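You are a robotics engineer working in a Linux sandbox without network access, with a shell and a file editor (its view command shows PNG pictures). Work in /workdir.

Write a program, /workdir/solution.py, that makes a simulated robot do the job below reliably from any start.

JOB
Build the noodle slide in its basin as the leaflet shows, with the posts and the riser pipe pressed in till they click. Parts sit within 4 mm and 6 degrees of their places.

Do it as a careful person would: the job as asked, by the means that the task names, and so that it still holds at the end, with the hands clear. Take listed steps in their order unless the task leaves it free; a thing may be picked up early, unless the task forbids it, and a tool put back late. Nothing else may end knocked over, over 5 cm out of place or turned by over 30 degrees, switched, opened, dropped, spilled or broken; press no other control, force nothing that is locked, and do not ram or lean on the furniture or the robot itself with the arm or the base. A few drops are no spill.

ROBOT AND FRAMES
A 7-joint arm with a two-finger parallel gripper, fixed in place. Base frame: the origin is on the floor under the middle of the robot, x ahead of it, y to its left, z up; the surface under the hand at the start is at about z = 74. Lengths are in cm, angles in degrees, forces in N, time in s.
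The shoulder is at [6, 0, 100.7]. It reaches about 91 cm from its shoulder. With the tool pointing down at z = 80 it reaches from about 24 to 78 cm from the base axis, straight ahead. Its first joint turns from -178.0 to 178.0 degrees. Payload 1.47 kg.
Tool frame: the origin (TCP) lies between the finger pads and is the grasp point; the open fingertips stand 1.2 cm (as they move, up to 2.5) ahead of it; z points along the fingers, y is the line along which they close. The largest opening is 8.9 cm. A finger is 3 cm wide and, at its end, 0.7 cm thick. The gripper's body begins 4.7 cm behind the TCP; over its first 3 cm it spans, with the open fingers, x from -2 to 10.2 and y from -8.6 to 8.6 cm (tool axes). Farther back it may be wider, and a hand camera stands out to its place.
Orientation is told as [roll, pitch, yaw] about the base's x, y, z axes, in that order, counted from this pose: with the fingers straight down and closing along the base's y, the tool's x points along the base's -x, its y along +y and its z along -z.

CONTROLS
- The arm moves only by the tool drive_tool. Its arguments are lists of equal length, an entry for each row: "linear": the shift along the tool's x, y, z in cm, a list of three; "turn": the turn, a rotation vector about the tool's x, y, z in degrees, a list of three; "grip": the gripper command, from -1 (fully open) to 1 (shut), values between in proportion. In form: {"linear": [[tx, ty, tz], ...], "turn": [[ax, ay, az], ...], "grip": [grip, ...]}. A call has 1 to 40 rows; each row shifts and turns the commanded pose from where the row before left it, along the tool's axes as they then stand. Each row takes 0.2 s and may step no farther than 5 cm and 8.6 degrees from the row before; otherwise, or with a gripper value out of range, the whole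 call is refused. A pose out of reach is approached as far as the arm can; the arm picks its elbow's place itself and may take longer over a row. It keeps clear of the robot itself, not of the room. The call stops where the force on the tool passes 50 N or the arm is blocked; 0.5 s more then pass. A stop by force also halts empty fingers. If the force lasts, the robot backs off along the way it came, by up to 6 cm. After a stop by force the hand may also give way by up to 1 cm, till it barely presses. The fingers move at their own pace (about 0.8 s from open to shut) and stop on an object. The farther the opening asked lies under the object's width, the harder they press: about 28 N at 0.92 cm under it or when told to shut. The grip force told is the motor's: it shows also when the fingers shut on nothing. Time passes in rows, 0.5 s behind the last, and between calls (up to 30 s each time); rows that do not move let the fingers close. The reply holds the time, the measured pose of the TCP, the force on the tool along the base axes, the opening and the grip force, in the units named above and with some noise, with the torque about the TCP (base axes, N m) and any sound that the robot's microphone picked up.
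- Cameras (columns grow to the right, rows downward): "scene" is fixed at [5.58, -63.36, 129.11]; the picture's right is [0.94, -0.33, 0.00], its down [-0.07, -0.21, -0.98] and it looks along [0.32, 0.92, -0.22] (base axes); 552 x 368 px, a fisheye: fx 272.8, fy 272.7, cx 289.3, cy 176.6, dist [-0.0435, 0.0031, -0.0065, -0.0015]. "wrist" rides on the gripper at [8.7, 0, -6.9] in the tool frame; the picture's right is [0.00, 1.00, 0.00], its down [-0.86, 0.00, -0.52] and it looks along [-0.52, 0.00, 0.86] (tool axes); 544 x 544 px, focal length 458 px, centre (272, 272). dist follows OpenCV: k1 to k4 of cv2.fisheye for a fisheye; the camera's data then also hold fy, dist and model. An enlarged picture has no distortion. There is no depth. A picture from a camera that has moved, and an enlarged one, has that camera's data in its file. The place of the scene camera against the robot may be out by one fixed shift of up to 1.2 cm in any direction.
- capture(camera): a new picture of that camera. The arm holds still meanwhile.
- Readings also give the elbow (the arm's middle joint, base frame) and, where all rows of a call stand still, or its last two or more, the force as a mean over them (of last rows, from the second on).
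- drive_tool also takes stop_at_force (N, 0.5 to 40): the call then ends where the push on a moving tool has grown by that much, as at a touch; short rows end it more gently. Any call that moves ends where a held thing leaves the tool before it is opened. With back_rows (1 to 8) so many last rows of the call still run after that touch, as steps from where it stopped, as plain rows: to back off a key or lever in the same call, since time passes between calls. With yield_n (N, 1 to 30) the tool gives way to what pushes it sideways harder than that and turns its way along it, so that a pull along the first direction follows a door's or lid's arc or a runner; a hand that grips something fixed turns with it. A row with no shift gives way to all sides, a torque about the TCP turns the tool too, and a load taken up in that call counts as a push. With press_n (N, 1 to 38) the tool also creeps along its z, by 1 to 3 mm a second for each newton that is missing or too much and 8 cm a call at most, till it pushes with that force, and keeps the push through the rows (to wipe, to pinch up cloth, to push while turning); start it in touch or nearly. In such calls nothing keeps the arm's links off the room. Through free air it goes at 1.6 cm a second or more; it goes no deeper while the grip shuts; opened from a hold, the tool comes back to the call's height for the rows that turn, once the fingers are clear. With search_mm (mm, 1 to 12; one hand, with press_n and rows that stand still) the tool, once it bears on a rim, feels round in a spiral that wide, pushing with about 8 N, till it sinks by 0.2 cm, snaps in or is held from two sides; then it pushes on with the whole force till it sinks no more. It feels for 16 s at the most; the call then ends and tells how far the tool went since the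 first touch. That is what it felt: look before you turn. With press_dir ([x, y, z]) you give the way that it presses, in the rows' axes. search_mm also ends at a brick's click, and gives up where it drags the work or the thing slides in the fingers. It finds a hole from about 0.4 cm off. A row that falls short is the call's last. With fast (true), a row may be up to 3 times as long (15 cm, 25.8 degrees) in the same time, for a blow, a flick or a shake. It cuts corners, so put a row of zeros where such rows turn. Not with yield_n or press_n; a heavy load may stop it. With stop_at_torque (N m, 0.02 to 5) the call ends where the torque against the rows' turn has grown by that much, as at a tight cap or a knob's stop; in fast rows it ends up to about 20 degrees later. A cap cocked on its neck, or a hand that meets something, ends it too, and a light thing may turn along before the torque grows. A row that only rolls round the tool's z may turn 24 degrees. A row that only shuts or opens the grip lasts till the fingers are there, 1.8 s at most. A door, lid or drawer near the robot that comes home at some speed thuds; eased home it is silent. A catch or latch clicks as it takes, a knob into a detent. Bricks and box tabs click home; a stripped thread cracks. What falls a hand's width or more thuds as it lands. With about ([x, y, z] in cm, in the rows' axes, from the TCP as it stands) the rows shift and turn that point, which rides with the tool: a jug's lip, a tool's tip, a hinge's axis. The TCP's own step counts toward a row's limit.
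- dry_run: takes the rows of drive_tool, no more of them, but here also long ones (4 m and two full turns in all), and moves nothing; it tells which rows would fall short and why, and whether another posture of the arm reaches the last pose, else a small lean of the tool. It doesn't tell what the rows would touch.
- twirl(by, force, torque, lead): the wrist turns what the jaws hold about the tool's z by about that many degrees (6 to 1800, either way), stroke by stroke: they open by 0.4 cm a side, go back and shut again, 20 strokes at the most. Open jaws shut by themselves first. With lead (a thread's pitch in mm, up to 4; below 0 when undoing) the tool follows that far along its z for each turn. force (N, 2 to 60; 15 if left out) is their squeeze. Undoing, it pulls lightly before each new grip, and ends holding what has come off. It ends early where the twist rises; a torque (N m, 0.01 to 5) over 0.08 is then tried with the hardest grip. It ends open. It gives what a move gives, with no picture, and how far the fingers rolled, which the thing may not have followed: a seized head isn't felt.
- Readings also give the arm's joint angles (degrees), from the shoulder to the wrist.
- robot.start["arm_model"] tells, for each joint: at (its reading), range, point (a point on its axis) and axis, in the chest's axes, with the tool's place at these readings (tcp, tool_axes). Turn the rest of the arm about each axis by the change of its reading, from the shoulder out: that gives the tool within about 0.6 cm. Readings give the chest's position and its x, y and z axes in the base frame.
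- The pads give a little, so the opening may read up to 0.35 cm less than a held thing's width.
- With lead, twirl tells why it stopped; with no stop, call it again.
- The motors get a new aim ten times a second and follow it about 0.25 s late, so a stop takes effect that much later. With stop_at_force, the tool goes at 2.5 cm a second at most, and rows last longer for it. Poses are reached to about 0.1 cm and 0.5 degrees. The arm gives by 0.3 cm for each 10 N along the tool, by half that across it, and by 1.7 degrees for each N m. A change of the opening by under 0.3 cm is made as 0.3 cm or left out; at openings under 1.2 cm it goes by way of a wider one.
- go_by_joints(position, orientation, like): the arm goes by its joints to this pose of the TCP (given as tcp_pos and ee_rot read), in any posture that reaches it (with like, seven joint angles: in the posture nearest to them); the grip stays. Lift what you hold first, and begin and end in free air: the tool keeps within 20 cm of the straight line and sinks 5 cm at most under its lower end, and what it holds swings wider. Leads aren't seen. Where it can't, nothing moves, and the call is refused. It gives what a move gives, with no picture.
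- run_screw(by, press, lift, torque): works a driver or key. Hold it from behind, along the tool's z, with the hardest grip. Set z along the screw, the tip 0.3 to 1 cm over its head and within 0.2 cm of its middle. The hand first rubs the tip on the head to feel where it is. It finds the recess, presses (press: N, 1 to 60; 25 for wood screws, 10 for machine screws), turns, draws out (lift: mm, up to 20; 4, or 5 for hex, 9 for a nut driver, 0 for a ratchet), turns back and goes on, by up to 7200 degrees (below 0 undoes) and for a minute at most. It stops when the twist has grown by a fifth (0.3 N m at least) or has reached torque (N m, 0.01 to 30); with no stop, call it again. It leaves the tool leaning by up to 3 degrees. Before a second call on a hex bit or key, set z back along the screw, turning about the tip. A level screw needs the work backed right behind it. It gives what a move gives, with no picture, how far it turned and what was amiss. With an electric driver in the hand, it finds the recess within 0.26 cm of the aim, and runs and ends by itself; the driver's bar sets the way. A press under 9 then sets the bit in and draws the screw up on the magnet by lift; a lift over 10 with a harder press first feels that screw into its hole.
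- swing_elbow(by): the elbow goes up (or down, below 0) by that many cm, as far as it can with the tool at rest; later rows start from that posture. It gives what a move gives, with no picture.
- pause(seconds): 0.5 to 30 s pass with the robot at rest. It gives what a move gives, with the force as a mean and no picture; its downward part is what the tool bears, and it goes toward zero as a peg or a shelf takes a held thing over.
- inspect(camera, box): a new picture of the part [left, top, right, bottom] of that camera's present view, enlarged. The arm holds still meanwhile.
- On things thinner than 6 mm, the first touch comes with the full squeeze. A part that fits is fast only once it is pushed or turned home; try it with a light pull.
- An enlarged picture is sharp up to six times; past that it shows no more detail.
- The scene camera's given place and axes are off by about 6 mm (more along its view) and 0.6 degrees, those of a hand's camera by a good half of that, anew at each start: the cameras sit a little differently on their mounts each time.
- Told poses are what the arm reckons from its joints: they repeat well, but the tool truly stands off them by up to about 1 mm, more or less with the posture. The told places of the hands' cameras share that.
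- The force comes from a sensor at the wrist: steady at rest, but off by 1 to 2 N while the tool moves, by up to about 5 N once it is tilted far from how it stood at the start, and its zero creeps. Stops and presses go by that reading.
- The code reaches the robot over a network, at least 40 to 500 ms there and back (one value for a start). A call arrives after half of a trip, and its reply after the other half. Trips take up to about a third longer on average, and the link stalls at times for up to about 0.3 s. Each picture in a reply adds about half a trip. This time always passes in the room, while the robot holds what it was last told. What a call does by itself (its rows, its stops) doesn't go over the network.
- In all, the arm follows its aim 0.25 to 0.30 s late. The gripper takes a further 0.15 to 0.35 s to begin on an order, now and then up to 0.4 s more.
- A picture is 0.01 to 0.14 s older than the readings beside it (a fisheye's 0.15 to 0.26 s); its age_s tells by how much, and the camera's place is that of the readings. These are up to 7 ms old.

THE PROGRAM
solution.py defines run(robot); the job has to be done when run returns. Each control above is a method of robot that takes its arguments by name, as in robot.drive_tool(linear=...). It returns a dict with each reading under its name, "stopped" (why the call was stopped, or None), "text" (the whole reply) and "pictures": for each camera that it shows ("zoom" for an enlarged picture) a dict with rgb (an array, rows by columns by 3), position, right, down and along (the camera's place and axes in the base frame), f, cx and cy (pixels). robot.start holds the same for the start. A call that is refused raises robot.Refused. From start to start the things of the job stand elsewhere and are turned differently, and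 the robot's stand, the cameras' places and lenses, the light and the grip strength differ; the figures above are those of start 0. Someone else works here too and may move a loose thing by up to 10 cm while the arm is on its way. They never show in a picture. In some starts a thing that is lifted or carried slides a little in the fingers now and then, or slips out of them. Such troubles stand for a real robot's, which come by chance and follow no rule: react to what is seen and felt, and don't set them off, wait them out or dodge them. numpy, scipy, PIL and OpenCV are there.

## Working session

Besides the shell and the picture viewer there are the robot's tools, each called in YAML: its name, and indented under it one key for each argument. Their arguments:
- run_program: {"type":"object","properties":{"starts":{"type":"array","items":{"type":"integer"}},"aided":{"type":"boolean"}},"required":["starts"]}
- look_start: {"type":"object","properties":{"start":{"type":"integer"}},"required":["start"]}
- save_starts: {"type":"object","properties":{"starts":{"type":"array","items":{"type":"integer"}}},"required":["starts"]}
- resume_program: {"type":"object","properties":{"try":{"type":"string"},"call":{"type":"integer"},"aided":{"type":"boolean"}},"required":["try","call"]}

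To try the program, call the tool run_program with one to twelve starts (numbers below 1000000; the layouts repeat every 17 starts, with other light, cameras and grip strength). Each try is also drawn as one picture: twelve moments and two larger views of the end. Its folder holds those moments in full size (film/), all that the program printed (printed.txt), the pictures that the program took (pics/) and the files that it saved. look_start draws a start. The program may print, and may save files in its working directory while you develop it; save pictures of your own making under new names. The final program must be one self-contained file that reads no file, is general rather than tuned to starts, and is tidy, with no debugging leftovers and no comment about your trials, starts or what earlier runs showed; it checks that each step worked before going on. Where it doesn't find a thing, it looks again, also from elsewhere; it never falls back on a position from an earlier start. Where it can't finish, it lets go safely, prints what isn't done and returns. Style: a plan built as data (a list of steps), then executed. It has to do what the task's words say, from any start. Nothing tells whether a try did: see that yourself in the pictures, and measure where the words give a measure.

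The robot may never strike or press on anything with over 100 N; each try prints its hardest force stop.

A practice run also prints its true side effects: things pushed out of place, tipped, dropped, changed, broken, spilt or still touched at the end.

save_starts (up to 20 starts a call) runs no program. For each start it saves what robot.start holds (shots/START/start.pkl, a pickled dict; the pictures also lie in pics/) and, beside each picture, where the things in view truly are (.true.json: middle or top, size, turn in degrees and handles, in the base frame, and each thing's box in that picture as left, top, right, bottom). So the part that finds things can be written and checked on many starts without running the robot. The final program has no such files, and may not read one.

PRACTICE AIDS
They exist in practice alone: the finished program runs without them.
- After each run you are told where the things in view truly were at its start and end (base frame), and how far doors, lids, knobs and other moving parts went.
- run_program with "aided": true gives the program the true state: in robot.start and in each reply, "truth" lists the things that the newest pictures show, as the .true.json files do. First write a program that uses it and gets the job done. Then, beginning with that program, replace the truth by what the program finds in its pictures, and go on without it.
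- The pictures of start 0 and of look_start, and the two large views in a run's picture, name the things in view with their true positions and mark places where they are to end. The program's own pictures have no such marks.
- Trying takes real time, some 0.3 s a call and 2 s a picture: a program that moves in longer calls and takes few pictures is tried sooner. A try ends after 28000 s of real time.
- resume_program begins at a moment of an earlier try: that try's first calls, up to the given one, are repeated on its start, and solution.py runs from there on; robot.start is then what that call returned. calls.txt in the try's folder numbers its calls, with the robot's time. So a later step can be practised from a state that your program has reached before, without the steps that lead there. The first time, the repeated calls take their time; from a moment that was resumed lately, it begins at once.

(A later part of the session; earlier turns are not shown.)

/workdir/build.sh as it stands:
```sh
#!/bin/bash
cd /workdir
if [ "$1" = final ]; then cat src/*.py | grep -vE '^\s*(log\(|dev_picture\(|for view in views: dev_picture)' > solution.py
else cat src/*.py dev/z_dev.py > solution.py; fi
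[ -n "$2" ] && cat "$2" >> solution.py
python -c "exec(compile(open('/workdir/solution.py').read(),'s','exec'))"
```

```bash
cd /workdir && cat src/f_planner.py
```

```text
# ---------------------------------------------------------------- room to move

DOWN = np.diag([1.0, -1, -1, 1])
MARGINS = (0, 0.25, 0.5, 1, 2, 3)
CROWDING = np.array([np.inf, 9, 4, 1.6, 0.6, 0.2, 0])
GAPS = {0.4: 2.2, 0.7: 0.8, 1.2: 0, 1.7: 0.1}
WIDE_OPEN = 8.8
CRUISE = TABLE + 9
DETOUR = 6


@lru_cache(None)
def hand_points(opening):
    """Points all over the hand in tool axes, the foremost first."""
    boxes, found = hand_boxes(opening), []
    for box, step in zip(boxes, 3 * [0.5] + len(boxes) * [1.2]):
        lines = [np.linspace(a, b, int(np.ceil((b - a) / step)) + 1) for a, b in zip(box[:3], box[3:])]
        grid = np.stack(np.meshgrid(*lines), -1).reshape(-1, 1, 3)
        buried = ((grid > boxes[:, :3] + 0.01) & (grid < boxes[:, 3:] - 0.01)).all(2).any(1)
        found.append(grid[~buried & (grid[:, 0, 1] >= 0), 0])
    points = np.concatenate(found + [half * [1, -1, 1] for half in found])
    return points[np.argsort(-points[:, 2])]


def in_the_way(points, opening, margin):
    """Whether the hand, coming along its z, meets any of these points in tool axes."""
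    boxes, (x, y, z) = hand_boxes(opening), points.T[..., None]
    return ((x > boxes[:, 0] - margin) & (x < boxes[:, 3] + margin) & (abs(y) > boxes[:, 1] - margin)
            & (abs(y) < boxes[:, 4] + margin) & (z < boxes[:, 5] + margin)).any()


class Terrain:
    """The heights of all that stands on the table, widened by each of the margins.

    Whatever is above it can go straight up without touching anything.
    """
    CELL, CORNER, SIZE = 0.25, np.array([-20, -90]), np.array([520, 760])

    def __init__(self, things, arm, margins=MARGINS):
        self.arm, heights = arm, np.zeros(self.SIZE, np.float32)
        for thing in things:
            points = apply(thing.pose, np.r_[thing.shape.points, thing.shape.corners])
            np.maximum.at(heights.reshape(-1), self.cells(points), (points[:, 2] - TABLE).astype(np.float32))
        heights = cv2.morphologyEx(heights, cv2.MORPH_CLOSE, np.ones((3, 3)))
        foot = np.unravel_index(self.cells(arm.shoulder), self.SIZE)
        cv2.circle(heights, (int(foot[1]), int(foot[0])), int(7 / self.CELL), arm.shoulder[2] - TABLE, -1)
        self.layers = []
        for margin in margins:
            disc = cv2.getStructuringElement(cv2.MORPH_ELLIPSE, 2 * (2 * int(margin / self.CELL) + 1,))
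            raised = heights + (heights > 1.2) * np.float32(0.6 * margin)
            self.layers.append(cv2.dilate(raised, disc).ravel() + TABLE + 0.12)

    def cells(self, points):
        index = np.clip(((points[..., :2] - self.CORNER) / self.CELL).astype(int), 0, self.SIZE - 1)
        return index[..., 0] * self.SIZE[1] + index[..., 1]

    def above(self, points):
        """For each set of points, how many of the margins it keeps."""
        cells = self.cells(points)
        return sum((points[..., 2] > layer[cells]).all(-1) for layer in self.layers)

    def room(self, poses, points):
        """For each pose, how many of the margins these points keep."""
        room = np.full(len(poses), len(MARGINS))
        for some in np.array_split(points, len(points) // 300 + 1):
            alive = np.flatnonzero(room)
            placed = some @ poses[alive, :3, :3].transpose(0, 2, 1) + poses[alive, None, :3, 3]
            room[alive] = np.minimum(room[alive], self.above(placed))
        return room

    def room_for_arm(self, joints):
        """For each posture, how many of the margins the forearm and the wrist keep."""
        spine = self.arm.spine(joints)
        belly = lathe([(1.2, -5.9), (2.6, -5.5), (4, -4.6), (5.4, -2.6)])[:, :-1:2].reshape(-1, 3)
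        return self.above((spine[:, :, None] + belly).reshape(len(joints), spine.shape[1] * len(belly), 3))


# ---------------------------------------------------------------- ways to hold the things

@dataclass
class Hold:
    """A line on a part that the pads can bear on, and spots on it to put between them.

    The pads close along the frame's y.
    """
    width: float
    line: tuple
    spots: list
    cost: float = 0.0
    frame: np.ndarray = field(default_factory=pose)


def round_hold(width, low, high, *heights, radius=0.0, cost=0.0):
    return Hold(width, ((0, radius, low), (0, radius, high)), [(0, radius, z) for z in heights], cost)


def rod_hold(width, length):
    heights = [0.9, 1.6] + [length / 2 - 1.5] * (length > 8)
    return round_hold(width, 0.2, length - 0.2, *heights, *(length - height for height in heights))


def chute_holds(half, feet, rim):
    """Across the rim, also rolled with one pad on the belly; and, for a chute that has tipped, by a wall or a foot."""
    def lengthwise(width, middle, x, roll, cost):
        frame = about(Y, 4 * (roll != 0)) @ about(X, roll)
        ends = [apply(frame, np.array(middle)) + (at, 0, rim - 0.07 * at - 0.2) for at in (-half, half, x)]
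        return Hold(width, ends[:2], ends[2:], cost, frame)

    holds = []
    for x, roll in product((0, -2, 2, -4.3, 4.3), (0, -18, 18, -32, 32)):
        far, low = 2.4 * np.cos(np.radians(roll)), 2.4 * abs(np.sin(np.radians(roll)))
        holds.append(lengthwise(2.4 + far, (0, np.sign(roll) * (far - 2.4) / 2, -low), x, roll,
                                0.2 * abs(x) + 0.15 * abs(roll)))
    holds += [lengthwise(0.45, (0, -side * 2.19, 0.2), x, 20 * side, 9) for x in (0, -4.3, 4.3) for side in (-1, 1)]
    return holds + [Hold(2.86, ((x, -0.6, 0.7), (x, 0.6, 0.7)), [(x, 0, 0.7)], 6, about(Z, 90)) for x in (-feet, feet)]


HOLDS = {
    "strainer": [round_hold(0.6, 2.9, 4.4, 3.85, radius=4.2), round_hold(6.44, 0, 1.05, 0.2, -0.3, cost=5)],
    "screen": [round_hold(5.54, 0, 3.6, 2.4, 2.9), round_hold(0.85, 0, 3.6, 2.6, radius=2.35, cost=2)],
    "pump": [round_hold(2.5, 5.45, 7.3, 6.65), round_hold(4.74, 0.2, 5.2, 4.7, 3.0)],
    "dish": [round_hold(4.5, 1.4, 3.2, 2.3, 1.6), round_hold(1.05, 1.4, 3.2, 2.5, radius=1.72, cost=4)],
    "short post": [rod_hold(2.0, 5.5), Hold(5.5, ((0, -0.8, 2.75), (0, 0.8, 2.75)), [(0, 0, 2.75)], 2, about(X, 90))],
    "medium post": [rod_hold(2.0, 10.5)],
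    "tall post": [rod_hold(2.0, 15.0)],
    "riser": [rod_hold(1.6, 16.8)],
    "long chute": chute_holds(11.27, 5.5, 4.69),
    "short chute": chute_holds(8.0, 3.4, 4.55),
    "spout": [round_hold(2.6, 0, 3.4, 2.2), Hold(1.6, ((1.3, 0, 2.7), (4.9, 0, 2.7)), [(3.2, 0, 2.7)], 3),
              Hold(6.25, ((1.83, 0, 0.5), (1.83, 0, 3.4)), [(1.83, 0, 2.7), (1.83, 0, 1.6)], 4, about(Z, 90))],
}
PAD_SPOTS = [(0, 0.8), (0, 1.5), (0.95, 0.55), (-0.95, 0.55)]
TIP_SPOTS = {"riser": [(1.1, 0.4), (-1.1, 0.4)], "short post": [(0, 0.3), (1.1, 0.2), (-1.1, 0.2)]}


@dataclass
class Grip:
    """The tool's pose in the axes of the part that it holds."""
    tool: np.ndarray
    width: float
    cost: float = 0.0


@lru_cache
def grips(kind):
    found, pad_spots = [], PAD_SPOTS + TIP_SPOTS.get(kind, [])
    for hold in HOLDS[kind]:
        line, tip = np.linspace(*hold.line, 100), fingertip(hold.width)
        for spot, side, lean, (aside, depth) in product(hold.spots, (0, 180), range(-180, 180, 15), pad_spots):
            if kind in ROUND and (side and not hold.spots[0][1] or lean and hold.frame[2, 1]):
                continue
            tool = pose(spot) @ hold.frame @ about(Z, side) @ about(Y, lean) @ DOWN @ shift(-aside, 0, depth - tip)
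            x, _, z = apply(inv(tool), line).T
            bearing = ((abs(x) < 1.5) & (z < tip) & (z > tip - 4)).mean() * norm(line[-1] - line[0])
            ends_unseen = kind in CHUTES and x.max() > 7.3
            if bearing > 0.7 and not in_the_way(apply(inv(tool), SHAPES[kind].cloud), hold.width, -0.16):
                cost = hold.cost + 3 / min(bearing, 3) + abs(aside) + 0.3 * (depth < 1) + 3 * (depth < 0.35) + 3 * ends_unseen
                found.append(Grip(tool, hold.width, cost))
    return found


@dataclass
class Stance:
    """Where the hand takes or leaves a part, what speaks against it, and how far it opens there.

    The hand comes straight down, but for the last bit, the slide, which goes along its own z.
    """
    cost: float = np.inf
    tool: np.ndarray = None
    opening: float = 0.0
    slide: float = 0.0


@dataclass
class Transfer:
    """One move of a part: the grip, the stance to take it in, and the place where it is to go."""
    cost: float
    grip: Grip
    stance: Stance
    place: np.ndarray


def between(corners, steps):
    """Postures on straight lines through the corners, the first left out, no farther apart than these steps."""
    return np.concatenate([np.linspace(a, b, int(np.ceil(max(abs(b - a) / steps))) + 1)[1:]
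                           for a, b in zip(corners, corners[1:])])


def costs_of(options):
    return np.array([option.cost for option in options])


class Planner:
    """Chooses grips, viewpoints and paths that are in reach and clear of the known things."""

    def __init__(self, arm, world, camera):
        self.arm, self.world, self.camera, self.failed = arm, world, camera, []

    def terrain(self, without=None):
        return Terrain(self.world.others(without), self.arm)

    def posture_costs(self, tools, around):
        """What speaks against the arm's posture for each pose of the tool."""
        lean = np.degrees(np.arccos(np.clip(-tools[:, 2, 2], -1, 1)))
        tried = np.flatnonzero((lean < 68) & (abs(tools[:, 2, 1]) < 0.88))
        joints = self.arm.inverse(tools[tried])
        tried, joints = (part[np.isfinite(joints).all(1)] for part in (tried, joints))
        rises = (abs(self.arm.inverse(shift(z=8) @ tools[tried]) - joints) < 45).all(1)
        costs, joints, tried = np.full(len(tools), np.inf), joints[rises], tried[rises]
        costs[tried] = (CROWDING[around.room_for_arm(joints)] + (lean[tried] / 40) ** 2 + 8 * tools[tried, 2, 1] ** 2
                        + (joints[:, 4] / 80) ** 2 + (joints[:, 6] / 170) ** 4)
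        return costs + 5 * self.failures(tools)

    def failures(self, tools):
        """For each pose of the tool, how often one like it has led to trouble."""
        gaps = abs(tools[:, None] - np.reshape(self.failed, (-1, 4, 4)))
        return (gaps < np.array([0.4, 0.4, 0.4, 1.5])).all((2, 3)).sum(1)

    def stances(self, kind, place, choices, around):
        """For each grip, the best way for the hand to stand when a part of this kind is at this place."""
        if kind in ROUND:
            axis = place[:3, 2]
            place = pose(place[:3, 3]) @ about(Z, heading(axis)) @ about(Y, angle(axis, Z))
        spins = np.array([about(Z, turn) for turn in range(0, 360 if kind in ROUND else 1, 15)])
        tools = (place @ spins @ np.array([grip.tool for grip in choices])[:, None]).reshape(-1, 4, 4)
        widths = np.repeat([grip.width for grip in choices], len(spins))
        costs, best = self.posture_costs(tools, around), [Stance() for _ in choices]
        itself, cloud = Terrain([Thing(kind, place)], self.arm, (0,)), apply(place, SHAPES[kind].cloud)
        for width in set(widths):
            alike = np.flatnonzero((widths == width) & np.isfinite(costs))
            alike = alike[around.room(tools[alike], hand_points(width)) > 0]
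            for gap, tight in GAPS.items():
                opening = min(width + 2 * gap, WIDE_OPEN)
                points = hand_points(opening)
                slides = np.where(itself.room(tools[alike], points) > 0, 0, 3.5)
                entries = tools[alike].copy()
                entries[:, :3, 3] -= slides[:, None] * entries[:, :3, 2]
                room, under = around.room(tools[alike], points), slides > 0
                room[under] = np.minimum(room[under], around.room(entries[under], points)) * (itself.room(entries[under], points) > 0)
                for index, slide, cost in zip(alike, slides, costs[alike] + CROWDING[room] + tight + slides):
                    if cost < best[index // len(spins)].cost and not (
                            slide and in_the_way(apply(inv(tools[index]), cloud), opening, 0.12)):
                        best[index // len(spins)] = Stance(cost, tools[index], opening, slide)
        return best

    def allows(self, tool, opening, around):
        """Whether the hand can stand here."""
        room = around.room(tool[None], hand_points(round(opening, 1)))[0]
        return room and np.isfinite(self.posture_costs(tool[None], around)[0])

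    def viewpoint(self, target, distance, near, leans=(0, 15, 30, 45)):
        """A pose of the hand, like the given one if it can be, from which the camera sees the target."""
        back = pose(-apply(self.camera, Z * distance))
        poses = np.array([pose(target) @ about(Z, yaw + heading(near[:3, 0])) @ about(Y, -lean) @ DOWN @ back
                          for yaw in range(0, 360, 20) for lean in leans])
        joints, terrain = self.arm.inverse(poses), self.terrain()
        reached = np.isfinite(joints).all(1)
        poses, joints = poses[reached], joints[reached]
        room = np.minimum(terrain.room(poses, hand_points(WIDE_OPEN)), terrain.room_for_arm(joints))
        sight = terrain.above(poses[:, None, :3, 3] + apply(self.camera, np.outer(np.arange(0, distance - 6, 0.5), Z))
                              @ poses[:, :3, :3].transpose(0, 2, 1))
        costs = [apart(near, T)[1] + 15 * (len(MARGINS) - clear) if free >= 5 else np.inf
                 for T, free, clear in zip(poses, room, sight)] + 90 * self.failures(poses)
        return poses[np.argmin(costs)] if np.isfinite(costs).any() else None

    def overhead(self, tool, points, terrain):
        """The first pose straight over this one at which these points are well clear, and the joints for it."""
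        column = np.array([shift(z=rise) @ tool for rise in np.arange(0, 32, 1.5)])
        joints = self.arm.inverse(column)
        column = column[np.logical_and.accumulate(np.r_[True, (abs(np.diff(joints, axis=0)) < 15).all(1)])]
        lowest = column[:, 2, 3] + (points @ tool[2, :3]).min()
        best = np.argmax(np.minimum(terrain.room(column, points), 5) + np.minimum(lowest - CRUISE, 0) / 3)
        return column[best], joints[best]

    def route(self, start, end, points, terrain):
        """Postures that lead from one to another by straight moves of the joints, hoisted as far as need be."""
        routes = []
        for hoist in (0, 3, 6, 12, 20, 30, 40):
            corners = [start, *(joints - hoist * np.eye(7)[1] for joints in (start, end)), end]
            joints = between(corners, 2.5)
            poses = self.arm.forward(joints)[0]
            room = np.minimum(terrain.room(poses, points), terrain.room_for_arm(joints))
            lowest = poses[:, 2, 3] + (poses[:, 2, :3] @ points.T).min(1)
            across = room[len(between(corners[:2], 2.5)):]
            routes.append((across.min(initial=5), room.min(initial=5), lowest.min(initial=CRUISE - 2) // 1, -hoist, corners))
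            if routes[-1][:3] == (5, 5, CRUISE - 2):
                break
        room, *_, corners = max(routes, key=lambda route: route[:4])
        return between(corners, np.array([60, 45, 60, 60, 90, 70, 120])) if room >= 2 else None

    def free_spots(self, part, around):
        """The two most open spots of the table within easy reach."""
        bare = (around.layers[0] < TABLE + 0.2).reshape(Terrain.SIZE).astype(np.uint8)
        spots = np.array([spot for spot in np.mgrid[20:70:2, -60:80:2].reshape(2, -1).T
                          if self.world.over_table(spot, max(part.shape.radius + 3, 9))
                          and 30 < norm(spot - self.arm.shoulder[:2]) < 62])
        gaps = cv2.distanceTransform(bare, cv2.DIST_L2, 5).ravel()[around.cells(spots)]
        first = spots[gaps.argmax()]
        return first, spots[(gaps * (norm(spots - first, axis=1) > 15)).argmax()]

    def resting_places(self, part, around):
        """Poses in which the part could be put down on free table, and would stay."""
        turns = rest_turns(part.kind)
        if part.kind == "short post":
            turns.append(about(Y, 180))
        elif part.kind in RODS:
            turns.pop(0)
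        else:
            turns = [turn for turn in turns if turn[2, 2] > min(part.pose[2, 2], 0.9) + 0.05]
        places = [shift(*spot, TABLE) @ about(Z, yaw) @ part.shape.resting(turn)
                  for spot in self.free_spots(part, around) for turn in turns
                  for yaw in range(0, 1 if part.kind in ROUND and abs(turn[2, 2]) > 0.9 else 360, 45)]
        lifted = np.array([shift(z=2) @ place for place in places])
        return [place for place, room in zip(places, around.room(lifted, part.shape.cloud)) if room >= 5]

    def parking(self, part, tool):
        """A pose of the tool that brings the held part, leaning as it does now, onto free table."""
        around = self.terrain(part)
        places = np.array([shift(*spot, TABLE) @ part.shape.resting(about(Z, yaw) @ pose(turn=part.pose[:3, :3]))
                           for spot in self.free_spots(part, around) for yaw in range(0, 360, 30)])
        tools, lifted = places @ inv(part.pose) @ tool, shift(z=2) @ places
        points = np.r_[part.shape.cloud, apply(inv(part.pose) @ tool, hand_points(WIDE_OPEN))]
        costs = self.posture_costs(tools, around) + CROWDING[around.room(lifted, points)]
        return tools[costs.argmin()] if np.isfinite(costs).any() else None

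    def takings(self, part, around):
        """For each grip, the best stance to take the part in; one with ends alike may be taken by either."""
        starts = [part.pose] if part.sure or part.tilt < 30 else [part.pose, part.end_for_end]
        return [min(stances, key=lambda stance: stance.cost)
                for stances in zip(*(self.stances(part.kind, start, grips(part.kind), around) for start in starts))]

    def transfer(self, part, goal, around=None):
        """The first move of the best way to bring the part to the goal, by resting places where one grip won't do.

        With no goal, any resting place will do.
        """
        choices, around = grips(part.kind), around or self.terrain(part)
        taken, own = self.takings(part, around), costs_of(choices)
        places = [goal]
        onward = np.full((1, len(choices)), np.inf) if goal is None else costs_of(self.stances(part.kind, goal, choices, around))[None]
        if (costs_of(taken) + own + onward).min() > 2 * DETOUR and np.isfinite(costs_of(taken)).any():
            places += self.resting_places(part, around)
            there = np.reshape([costs_of(self.stances(part.kind, place, choices, around)) for place in places[1:]],
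                               (-1, len(choices)))
            for _ in range(3):
                from_there = 0 if goal is None else (there + own + onward.min(0)).min(1, keepdims=True)
                onward = np.r_[onward[:1], there + DETOUR + from_there]
        costs = costs_of(taken) + own + onward
        place, grip = np.unravel_index(costs.argmin(), costs.shape)
        return Transfer(costs.min(), choices[grip], taken[grip], places[place])

    def blockers(self, part, goal, loose):
        """Those of the loose things that stand in the way of the move that would be best without them all."""
        bare = Terrain([thing for thing in self.world.others(part) if thing not in loose], self.arm)
        way = self.transfer(part, goal, bare)
        if not np.isfinite(way.cost):
            return []
        ends = [way.stance] + (self.stances(part.kind, goal, [way.grip], bare) if way.place is goal else [])
        return [other for other in loose if other is not part
                and not all(self.allows(end.tool, end.opening, Terrain([other], self.arm)) for end in ends)]
```

```bash
cd /workdir && cat src/h_builder.py
```

```text
# ---------------------------------------------------------------- doing the steps

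SURVEY = [(38, -28, 18), (64, -28, 30), (66, 0, 36), (66, 28, 36), (62, 54, 32), (38, 54, 20), (38, 26, 15), (38, 0, 15)]
ATTEMPTS = 14
TOUCH, LIGHT_PUSH, FIRM_PUSHES = 4, 10, (22, 30, 37)


class Builder:
    """Finds, takes, fits and checks the parts."""

    def __init__(self, robot):
        self.hand, self.arm, self.world = Hand(robot), Arm(robot.start), World()
        first = View(robot.start["pictures"]["wrist"], self.hand.pose, self.hand.opening, self.world.optics)
        self.planner = Planner(self.arm, self.world, inv(self.hand.pose) @ first.told)
        self.held, self.done, self.stance = None, {}, Stance(opening=WIDE_OPEN)
        self.survey_turns = cycle((0, 70, -70))

    @property
    def basin(self):
        return self.world.one("basin")

    def loose(self):
        return [thing for thing in self.world.things if thing.kind not in FIXTURES and thing not in self.done.values()]

    # ------------------------------------------------------------ getting about

    def unfold(self):
        """Leaves the start's posture for the one that the planner works with."""
        here = self.hand.pose
        self.hand.follow([shift(z=max(0, TABLE + 34 - here[2, 3])) @ here])
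        ahead = heading(here[:3, 3] - self.arm.shoulder)
        for reach, height in ((42, 36), (46, 40), (38, 42)):
            goal = pose(self.arm.shoulder * [1, 1, 0]) @ about(Z, ahead) @ shift(reach, 0, TABLE + height) @ DOWN
            if self.hand.repose(goal, self.arm.inverse(goal)[0]):
                return
        raise Trouble("the arm does not unfold")

    def swing(self, joints, halvings=3):
        """Goes to a posture, by halves where the robot finds no way for the whole; tells whether it got there."""
        if self.hand.repose(self.arm.forward(joints)[0][0], joints):
            return True
        return halvings > 0 and all(self.swing(some, halvings - 1) for some in ((self.hand.joints + joints) / 2, joints))

    def travel(self, goal, all_the_way=False):
        """Brings the hand to a place straight over the goal, or on to the goal itself."""
        hand, planner = self.hand, self.planner
        points, terrain = hand_points(round(hand.opening, 1)), planner.terrain(self.held)
        if self.held:
            points = np.r_[points, apply(self.held.local, self.held.shape.cloud)]
        clear = planner.overhead(hand.pose, points, terrain)[0]
        if clear[2, 3] > hand.pose[2, 3]:
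            hand.follow([clear])
        end = planner.overhead(goal, points, terrain)[1]
        route = planner.route(hand.joints, end, points, terrain) if np.isfinite(end).all() else None
        if route is None or not all(map(self.swing, route)):
            planner.failed.append(goal)
            raise Trouble("there is no clear way")
        log("posture", hand.joints, end, when=abs(hand.joints - end)[3:].max() > 8)
        if all_the_way:
            hand.move([goal])

    def back_off(self, rise):
        """Opens the hand as its stance allows, and leaves the way it came."""
        hand = self.hand
        hand.open_to(self.stance.opening)
        out = hand.pose @ shift(z=-self.stance.slide)
        self.stance = Stance(opening=self.stance.opening)
        hand.follow([out, shift(z=rise) @ out], 1.2)

    # ------------------------------------------------------------ looking

    def look(self):
        return self.hand.picture(self.world.optics)

    def look_at(self, target, distance, near, **options):
        for farther in (0, 6, 14):
            viewpoint = self.planner.viewpoint(target, distance + farther, near, **options)
            if viewpoint is not None:
                self.travel(viewpoint, True)
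                return self.look()
        raise Trouble("there is no place to look from")

    def facing(self, target, turn=0):
        return about(Z, heading(target - self.arm.shoulder) + turn) @ DOWN

    def look_around(self, target, distance):
        return [self.look_at(target, distance, self.facing(target, turn)) for turn in (-90, 0, 90)]

    def survey(self):
        views, turn = [], next(self.survey_turns)
        for x, y, lean in SURVEY:
            near = about(Z, heading(np.array([x, y]) - self.arm.shoulder[:2]) / 2 + turn) @ DOWN
            views.append(self.look_at(np.array([x, y, TABLE]), 52, near, leans=(lean,)))
        return views

    def find_everything(self):
        """Surveys the table, learns the camera from the basin, and finds the other things."""
        world, views = self.world, []
        self.unfold()
        while self.basin is None:
            if len(views) >= 3 * len(SURVEY):
                raise Trouble("the basin is not to be seen")
            views += self.survey()
            world.balance_white(views)
            world.find(views, ["basin"])
        middle = self.basin.middle
        views.append(self.look_at(middle + (28, 0, 8), 52, self.facing(middle), leans=(50, 60)))
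        world.find(views, ["leaflet"])
        close = [self.look_at(middle, 38, self.facing(middle, turn), leans=(lean,))
                 for turn, lean in ((-100, 9), (0, -4), (100, 9))]
        world.balance_white(close)
        world.calibrate(views[-2:-1] + close)
        world.measure_table(views)
        world.find(views + close, world.missing())
        log("missing", world.missing(), world.optics.mount, world.table)
        if world.missing():
            self.search()

    def take_stock(self, views):
        """Finds the missing things in these views, and notes which of the known ones have moved."""
        world = self.world
        world.find(views, world.missing(), np.inf)
        missing = world.missing()
        world.review(views, [thing for kind in FIXTURES for thing in world.all(kind)] + self.loose())
        self.check(views, [step for step in self.done if not step.clicks])
        if world.missing() != missing:
            world.find(views, world.missing(), np.inf)
        for view in views: dev_picture(self, view)

    def search(self):
        """Looks for what is missing: round where it was last seen, all over the table, and in the rack and the basin."""
        world = self.world
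        self.hand.open_to(WIDE_OPEN)
        for count, spot in enumerate(world.lost[:2]):
            if world.missing() or not count:
                self.take_stock(self.look_around(np.r_[spot[:2], TABLE + 2], 48))
        if world.missing():
            self.take_stock(self.survey())
        for holder in world.all("rack") + [self.basin]:
            if world.missing():
                self.take_stock(self.look_around(holder.middle, 36))
        world.lost.clear()
        log("searched", world.missing())

    def sight(self, part):
        """Takes a close look at a part and its neighbours; from two sides, if it doesn't stand upright."""
        stance = min(self.planner.takings(part, self.planner.terrain(part)), key=lambda stance: stance.cost)
        near = self.facing(part.middle) if stance.tool is None else stance.tool
        aside = -70 * np.sign(wrap(heading(near[:3, 0]) - heading(part.middle - self.arm.shoulder)) + 1e-6)
        views = [self.look_at(part.middle, 22 + 1.1 * part.shape.radius, about(Z, turn) @ near)
                 for turn in ((aside, 0) if part.tilt > 4 else (0,))]
        seen = self.world.update(part, views)
        if not seen and part in self.world.things:
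            self.world.forget(part)
        self.world.review(views, [*self.world.all("rack"), *(thing for thing in self.loose() if thing is not part)])
        for view in views: dev_picture(self, view)
        if self.world.lost:
            raise Trouble("things are not where they were")

    def sight_held(self, view):
        """Finds how the part sits in the fingers."""
        part, world = self.held, self.world
        pinch = self.hand.pose @ shift(z=fingertip(self.hand.opening) - 1)
        moved, proof = world.refit(part, [view], (0.25, 0.08, 0.3, 0.7, 3, 1), (0.5,), pinch)
        if proof.score < CONVINCING:
            log("held poor", proof)
            for turn in (0, -20, 20, -40, 40):
                swung = Thing(part.kind, pinch @ about(Y, turn) @ inv(pinch) @ part.pose)
                swung = fit(swung, [view], world.others(part), (1, 0.2, 1, 4, 12, 6), (1.5, 0.5), pinch)
                rival = evidence(swung, [view], world.others(part))
                if rival.score > proof.score + 0.06 and rival.edges > proof.edges + 0.06:
                    moved, proof = swung, rival
        log("held", untwist(inv(pinch) @ moved.pose @ inv(part.pose) @ pinch), proof, truth=moved)
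        if proof.seen > 0.3 and proof.score < 0.3:
            dev_picture(self, view)
            raise Trouble(f"the {part.kind} is not seen in the fingers")
        part.move_to(moved.pose)

    def sight_seat(self, view, step):
        """The pose in which the step's part is to end, from how the basin and the part's support stand now."""
        world, basin = self.world, self.basin
        if evidence(basin, [view], world.others(basin)).seen:
            moved, proof = world.refit(basin, [view], (0.5, 0.5, 0, 0, 0, 2), (1.0, 0.4))
            log("basin", untwist(inv(basin.pose) @ moved.pose)[[0, 1, 5]], proof, truth=moved)
            if proof.seen > 0.15 and proof.score < 0.25:
                world.lost.append(basin.middle)
                raise Trouble("the basin is not where it was")
            basin.move_to(moved.pose)
        place = basin.pose @ step.place
        for support in world.all(step.support):
            moved, proof = world.refit(support, [view], (0.2, 0.2, 0, 0.7, 0.7, 0), (0.4,))
            top = support.shape.high * Z
            log("support", apply(moved.pose, top) - apply(support.pose, top), proof, truth=moved)
            if proof.score > BELIEVABLE:
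                place = pose(apply(moved.pose, top) - apply(support.pose, top)) @ place
        return place

    def check(self, views, steps):
        """Takes those steps as undone whose parts these views show out of place."""
        for step in steps:
            part = self.done[step]
            before = evidence(part, views, self.world.others(part))
            if before.seen < 0.4:
                continue
            moved, proof = self.world.refit(part, views, (0.5, 0.5, 0.15 * len(views), 4, 4, 4))
            log("check", part.kind, untwist(inv(part.pose) @ moved.pose), before, proof, truth=part)
            if proof.score < 0.25:
                self.world.forget(self.done.pop(step))
            elif proof.score > before.score + 0.08 and not same_pose(moved, part, 0.42, 6):
                self.done.pop(step).move_to(moved.pose)

    # ------------------------------------------------------------ handling

    def take(self, part, way):
        """Comes down on the part, makes sure that it is still there, grips it and lifts it."""
        hand, tool, back = self.hand, way.stance.tool, shift(z=-way.stance.slide)
        hand.open_to(way.stance.opening)
        self.stance = Stance(opening=way.stance.opening)
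        self.travel(tool @ back)
        tips = apply(tool @ back, hand_points(way.stance.opening)[:100])[:, 2].min()
        over = shift(z=max(part.cloud[:, 2].max() + 1.5 - tips, 0))
        self.planner.failed.append(tool)
        hand.move([over @ tool @ back], 1, stop_at_force=TOUCH + 1)
        view, was = self.look(), Thing(part.kind, part.pose)
        self.world.update(part, [view])
        dev_picture(self, view)
        if part not in self.world.things or not same_pose(part, was, 0.6, 6):
            self.planner.failed.pop()
            raise Trouble(f"the {part.kind} is not where it was")
        tool = part.pose @ inv(was.pose) @ tool
        hand.move([over @ tool @ back, tool @ back], 0.4, stop_at_force=TOUCH)
        self.stance = way.stance
        if way.stance.slide:
            hand.move([tool], 0.3, stop_at_force=TOUCH)
        hand.settle(tool)
        hand.open_to(0)
        log("gripped", part.kind, way.grip.width, hand.reading["text"])
        if hand.empty or abs(hand.opening - way.grip.width) > 0.5:
            raise Trouble(f"the fingers missed the {part.kind}")
        self.planner.failed.pop()
        self.stance = Stance(opening=way.stance.opening)
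        self.held, part.on, part.local = part, hand, inv(hand.pose) @ tool @ inv(way.grip.tool)
        hand.move([shift(z=3.5) @ hand.pose], 0.8)

    def aligned(self, place, like):
        """The tool's pose that brings the held part to the place; a round part turns as little as it can."""
        part = self.held
        if part.kind in ROUND:
            turn = (like @ part.local)[:3, :3]
            place = pose(place[:3, 3], Rotation.align_vectors([place[:3, 2]], [turn[:, 2]])[0].as_matrix() @ turn)
        return place @ inv(part.local)

    def line_up(self, tool, place, step):
        """Brings the held part to just over its place, by two looks; gives the tool's pose for the part in place."""
        hand, planned = self.hand, tool
        over = shift(z=0.8 + (step.depth if step else 0))
        for _ in range(2):
            view = self.look()
            if step:
                place = self.sight_seat(view, step)
            self.sight_held(view)
            dev_picture(self, view)
            tool = self.aligned(place, tool)
            if apart(tool, planned)[1] > 8 and not self.planner.allows(tool, hand.opening + 0.8, self.planner.terrain(self.held)):
                raise Trouble(f"the {self.held.kind} has turned too far in the fingers")
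            level = shift(z=max(hand.pose[2, 3] - tool[2, 3], over[2, 3]))
            hand.move([level @ tool, over @ tool], 0.5, stop_at_force=TOUCH + 1)
        hand.settle(over @ tool)
        return tool

    def seat(self, tool, step):
        """Lowers the held part into its seat, feeling for it if need be; tells whether it went all the way in."""
        hand = self.hand
        hand.follow([shift(z=-0.7) @ tool], 0.13, stop_at_force=TOUCH)
        log("lowered", (hand.pose - tool)[:3, 3], hand.reading["text"])
        if hand.pose[2, 3] - tool[2, 3] > (0.6 if step.clicks else 0.3):
            hand.press(FIRM_PUSHES[0] if step.clicks else LIGHT_PUSH, search_mm=4)
            log("searched", (hand.pose - tool)[:3, 3], hand.reading["text"])
        return -0.62 - step.clicks < hand.pose[2, 3] - tool[2, 3] < (0.6 if step.clicks else 0.36)

    def click_in(self, clicks):
        """Presses the held rod till there is one more click than so many; tells whether it came."""
        hand = self.hand
        for force in FIRM_PUSHES:
            if hand.clicks == clicks:
                hand.press(force)
                log("pressed", force, hand.pose[2, 3], hand.reading["text"])
        return hand.clicks > clicks

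    def let_go(self, place, on=None):
        part, self.held = self.held, None
        part.on = on
        part.move_to(place)
        self.back_off(5.5)

    def put(self, way, step):
        """Carries the held part to its seat or, with no step, to its resting place, and leaves it there."""
        hand, part = self.hand, self.held
        stance = self.planner.stances(part.kind, way.place, [way.grip], self.planner.terrain(part))[0]
        if stance.tool is None:
            raise Trouble(f"there is no room to put the {part.kind} down")
        tool, clicks = stance.tool, hand.clicks
        self.travel(tool)
        if step is None:
            tool = self.line_up(tool, way.place, step)
            hand.follow([shift(z=-0.7) @ tool], 0.13, stop_at_force=TOUCH - 1)
            log("laid", (hand.pose - tool)[:3, 3], hand.reading["text"])
            self.stance = stance
            return self.let_go(tool @ part.local)
        for _ in range(3):
            tool = self.line_up(tool, way.place, step)
            if self.seat(tool, step) or hand.clicks > clicks:
                break
            hand.move([shift(z=step.depth + 3) @ tool], 0.5)
        else:
            raise Trouble(f"the {part.kind} does not go into its seat")
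        fast = not step.clicks or self.click_in(clicks)
        self.stance = stance
        self.let_go(self.basin.pose @ step.place, self.basin)
        if not fast:
            if not part.sure:
                part.move_to(part.end_for_end)
            part.sure = not part.sure
            raise Trouble(f"the {part.kind} does not click")
        self.done[step], view = part, self.look()
        if not step.clicks:
            self.check([view], [step])
        dev_picture(self, view)

    def set_down(self):
        """Lays what the hand holds on free table, just as it hangs, to be found and taken anew."""
        hand, part = self.hand, self.held
        tool = self.planner.parking(part, hand.pose)
        if tool is not None:
            self.travel(shift(z=5) @ tool)
        hand.follow([shift(z=TABLE - hand.pose[2, 3]) @ hand.pose], 0.3, stop_at_force=TOUCH)
        self.stance = Stance(opening=min(hand.opening + 3, WIDE_OPEN))
        self.let_go(part.pose)
        self.world.forget(part)

    def recover(self):
        """Gets the hand empty and clear after any trouble."""
        hand = self.hand
        try:
            hand.call("pause", seconds=1.5)
            if self.held and not hand.empty:
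                hand.follow([shift(z=5) @ hand.pose], 0.8)
                self.set_down()
        except Trouble:
            hand.call("pause", seconds=1.5)
        if self.held and not hand.empty:
            hand.follow([shift(z=TABLE - hand.pose[2, 3]) @ hand.pose], 0.3, stop_at_force=TOUCH)
        if self.held:
            self.world.forget(self.held)
        self.held = None
        self.back_off(np.clip(TABLE + 22 - hand.pose[2, 3], 2, 16))

    # ------------------------------------------------------------ following the plan

    def choose(self, kind):
        """The loose part of this kind that is easiest to take; one that lies in the basin comes first."""
        parts = [thing for thing in self.loose() if thing.kind == kind]
        if not parts:
            raise Trouble(f"no {kind} is to be seen")
        inside = [part for part in parts if (abs(apply(inv(self.basin.pose), part.middle)) < self.basin.shape.high)[:2].all()]
        parts = inside or parts
        return parts[0] if len(parts) == 1 else min(
            parts, key=lambda part: costs_of(self.planner.takings(part, self.planner.terrain(part))).min())

    def make_room(self, part, goal):
        """Moves a loose thing away that keeps the hand from the part or from its goal."""
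        for other in self.planner.blockers(part, goal, self.loose()):
            self.sight(other)
            way = self.planner.transfer(other, None)
            if np.isfinite(way.cost):
                self.take(other, way)
                return self.put(way, None)
        self.world.forget(part)
        raise Trouble(f"there is no way to take the {part.kind}")

    def advance(self, step):
        """Brings a part to the step's place, or one move nearer to it."""
        if self.world.lost or all(thing.kind != step.kind for thing in self.loose()):
            return self.search()
        part, goal = self.choose(step.kind), self.basin.pose @ step.place
        self.sight(part)
        if not step.clicks and same_pose(part, Thing(part.kind, goal), 0.3, 4):
            self.done[step], part.on, part.local = part, self.basin, step.place
            return
        way = self.planner.transfer(part, goal)
        if not np.isfinite(way.cost):
            return self.make_room(part, goal)
        log("STEP", step.kind, way.cost, way.grip.width, round(angle(-way.stance.tool[:3, 2], Z)), "goal" if way.place is goal else f"stage {angle(way.place[:3, 2], Z):.0f}")
        self.take(part, way)
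        self.put(way, step if way.place is goal else None)

    def follow(self, plan):
        """Does the steps in their order, and again those that turn out undone, till a last look finds all in place."""
        attempts = Counter()
        while True:
            step = next((step for step in plan if step not in self.done), None)
            attempts[step] += 1
            if attempts[step] > ATTEMPTS:
                raise Trouble("too many attempts")
            try:
                if step:
                    self.advance(step)
                else:
                    views = self.look_around(self.basin.middle + 6 * Z, 46)
                    self.world.update(self.basin, views)
                    self.check(views, [step for step in plan if not step.clicks])
                    for view in views: dev_picture(self, view)
                    if len(self.done) == len(plan):
                        return
            except Trouble as trouble:
                print(f"Trying again: {trouble}.")
                log("TROUBLE", str(trouble), self.hand.reading["text"])
                self.recover()
```

```bash
cd /workdir && awk 'length>120 {print FILENAME":"FNR": "$0}' solution.py; cat dev/ed.py; cat dev/resume.sh; ls; ls dev; du -sh /workdir; df -h /workdir | tail -1
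```

```text
solution.py:365:     nearest = cKDTree(np.concatenate([line for _, line in lines])).query(np.moveaxis(np.mgrid[:256, :256], 0, 2) / 100 - 1.28)[1]
solution.py:535:         return self.project(points[seen]).round().astype(int), shape.colours[faces[seen]], seen.sum() / max(bare.sum(), 1)
solution.py:777:     return [(score, Thing(kind, pose(place, turn) @ pose(-shape.middle))) for score, place, turn in zip(scores, places, turns)]
solution.py:1134:                 cost = hold.cost + 3 / min(bearing, 3) + abs(aside) + 0.3 * (depth < 1) + 3 * (depth < 0.35) + 3 * ends_unseen
solution.py:1216:                 room[under] = np.minimum(room[under], around.room(entries[under], points)) * (itself.room(entries[under], points) > 0)
solution.py:1262:             routes.append((across.min(initial=5), room.min(initial=5), lowest.min(initial=CRUISE - 2) // 1, -hoist, corners))
solution.py:1317:         onward = np.full((1, len(choices)), np.inf) if goal is None else costs_of(self.stances(part.kind, goal, choices, around))[None]
solution.py:1435: SURVEY = [(38, -28, 18), (64, -28, 30), (66, 0, 36), (66, 28, 36), (62, 54, 32), (38, 54, 20), (38, 26, 15), (38, 0, 15)]
solution.py:1474:         return halvings > 0 and all(self.swing(some, halvings - 1) for some in ((self.hand.joints + joints) / 2, joints))
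solution.py:1560:         """Looks for what is missing: round where it was last seen, all over the table, and in the rack and the basin."""
solution.py:1682:             if apart(tool, planned)[1] > 8 and not self.planner.allows(tool, hand.opening + 0.8, self.planner.terrain(self.held)):
solution.py:1778:         inside = [part for part in parts if (abs(apply(inv(self.basin.pose), part.middle)) < self.basin.shape.high)[:2].all()]
def sub(f,a,b):
    f=f if f.startswith('/') else '/workdir/src/'+f+'.py'
    s=open(f).read(); assert s.count(a)==1,(f,a,s.count(a)); open(f,'w').write(s.replace(a,b))
def span(f,a,b,new):
    f=f if f.startswith('/') else '/workdir/src/'+f+'.py'
    s=open(f).read(); assert s.count(a)==1,(f,a,s.count(a)); i=s.index(a); j=s.index(b,i+1) if b else len(s); open(f,'w').write(s[:i]+new+s[j:])
#!/bin/bash
# resume.sh RUN N : dev build that goes on from picture N of RUN
cd /workdir
python - "$1" "$2" > /tmp/res.py <<'PY'
import sys,pickle,base64
d=pickle.load(open(f'/workdir/runs/{sys.argv[1]}/p{int(sys.argv[2]):04d}.pkl','rb'))
print(f'''
import base64
def _resume(self):
    s = pickle.loads(base64.b64decode({base64.b64encode(pickle.dumps(d['state']))!r})); w = self.world
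    w.optics.mount, w.optics.white, w.table = s['mount'], s['white'], s['table']
    w.things = [Thing(k, l, sure=u) for (k, l, _), u in zip(s['things'], s['sure'])]
    for t, (_, _, on) in zip(w.things, s['things']):
        t.on = self.hand if on == 'hand' else None if on is None else w.things[on]
        if on == 'hand': self.held = t
    self.done = {{PLAN[i]: w.things[j] for i, j in s['done'].items()}}
    self.hand.grip = 1.0 if self.held else 1 - 2 * self.hand.opening / 8.89
    self.stance = Stance(opening=self.hand.opening)
    if self.held: self.recover()
    else: self.hand.follow([shift(z=5) @ self.hand.pose])
Builder.find_everything = _resume
''')
PY
[ -n "$3" ] && cat "$3" >> /tmp/res.py
./build.sh dev /tmp/res.py
build.sh
dev
pics
runs
shots
solution.py
src
start0
basin_fit.pkl
col.npy
data.py
e1.py
e2.py
e3.py
e4.py
ed.py
explib.py
kin.py
lib.py
m_basin.py
m_chute.py
m_leaf.py
m_parts.py
m_post.py
m_ring.py
mfit.py
mkworlds.py
mm.py
mont.py
rect.py
resume.sh
src_v1
t_all.py
t_any.py
t_arm.py
t_armshape.py
t_cal.py
t_chute.py
t_col.py
t_col2.py
t_dbg.py
t_miss.py
t_plan.py
t_scr.py
t_vis.py
world0.pkl
world1.pkl
world10.pkl
world11.pkl
world2.pkl
world3.pkl
world4.pkl
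world5.pkl
world6.pkl
world7.pkl
world8.pkl
world9.pkl
x_pull.py
z_dev.py
5.2G	/workdir
/dev/vda        252G  6.6G   75G   9% /
```

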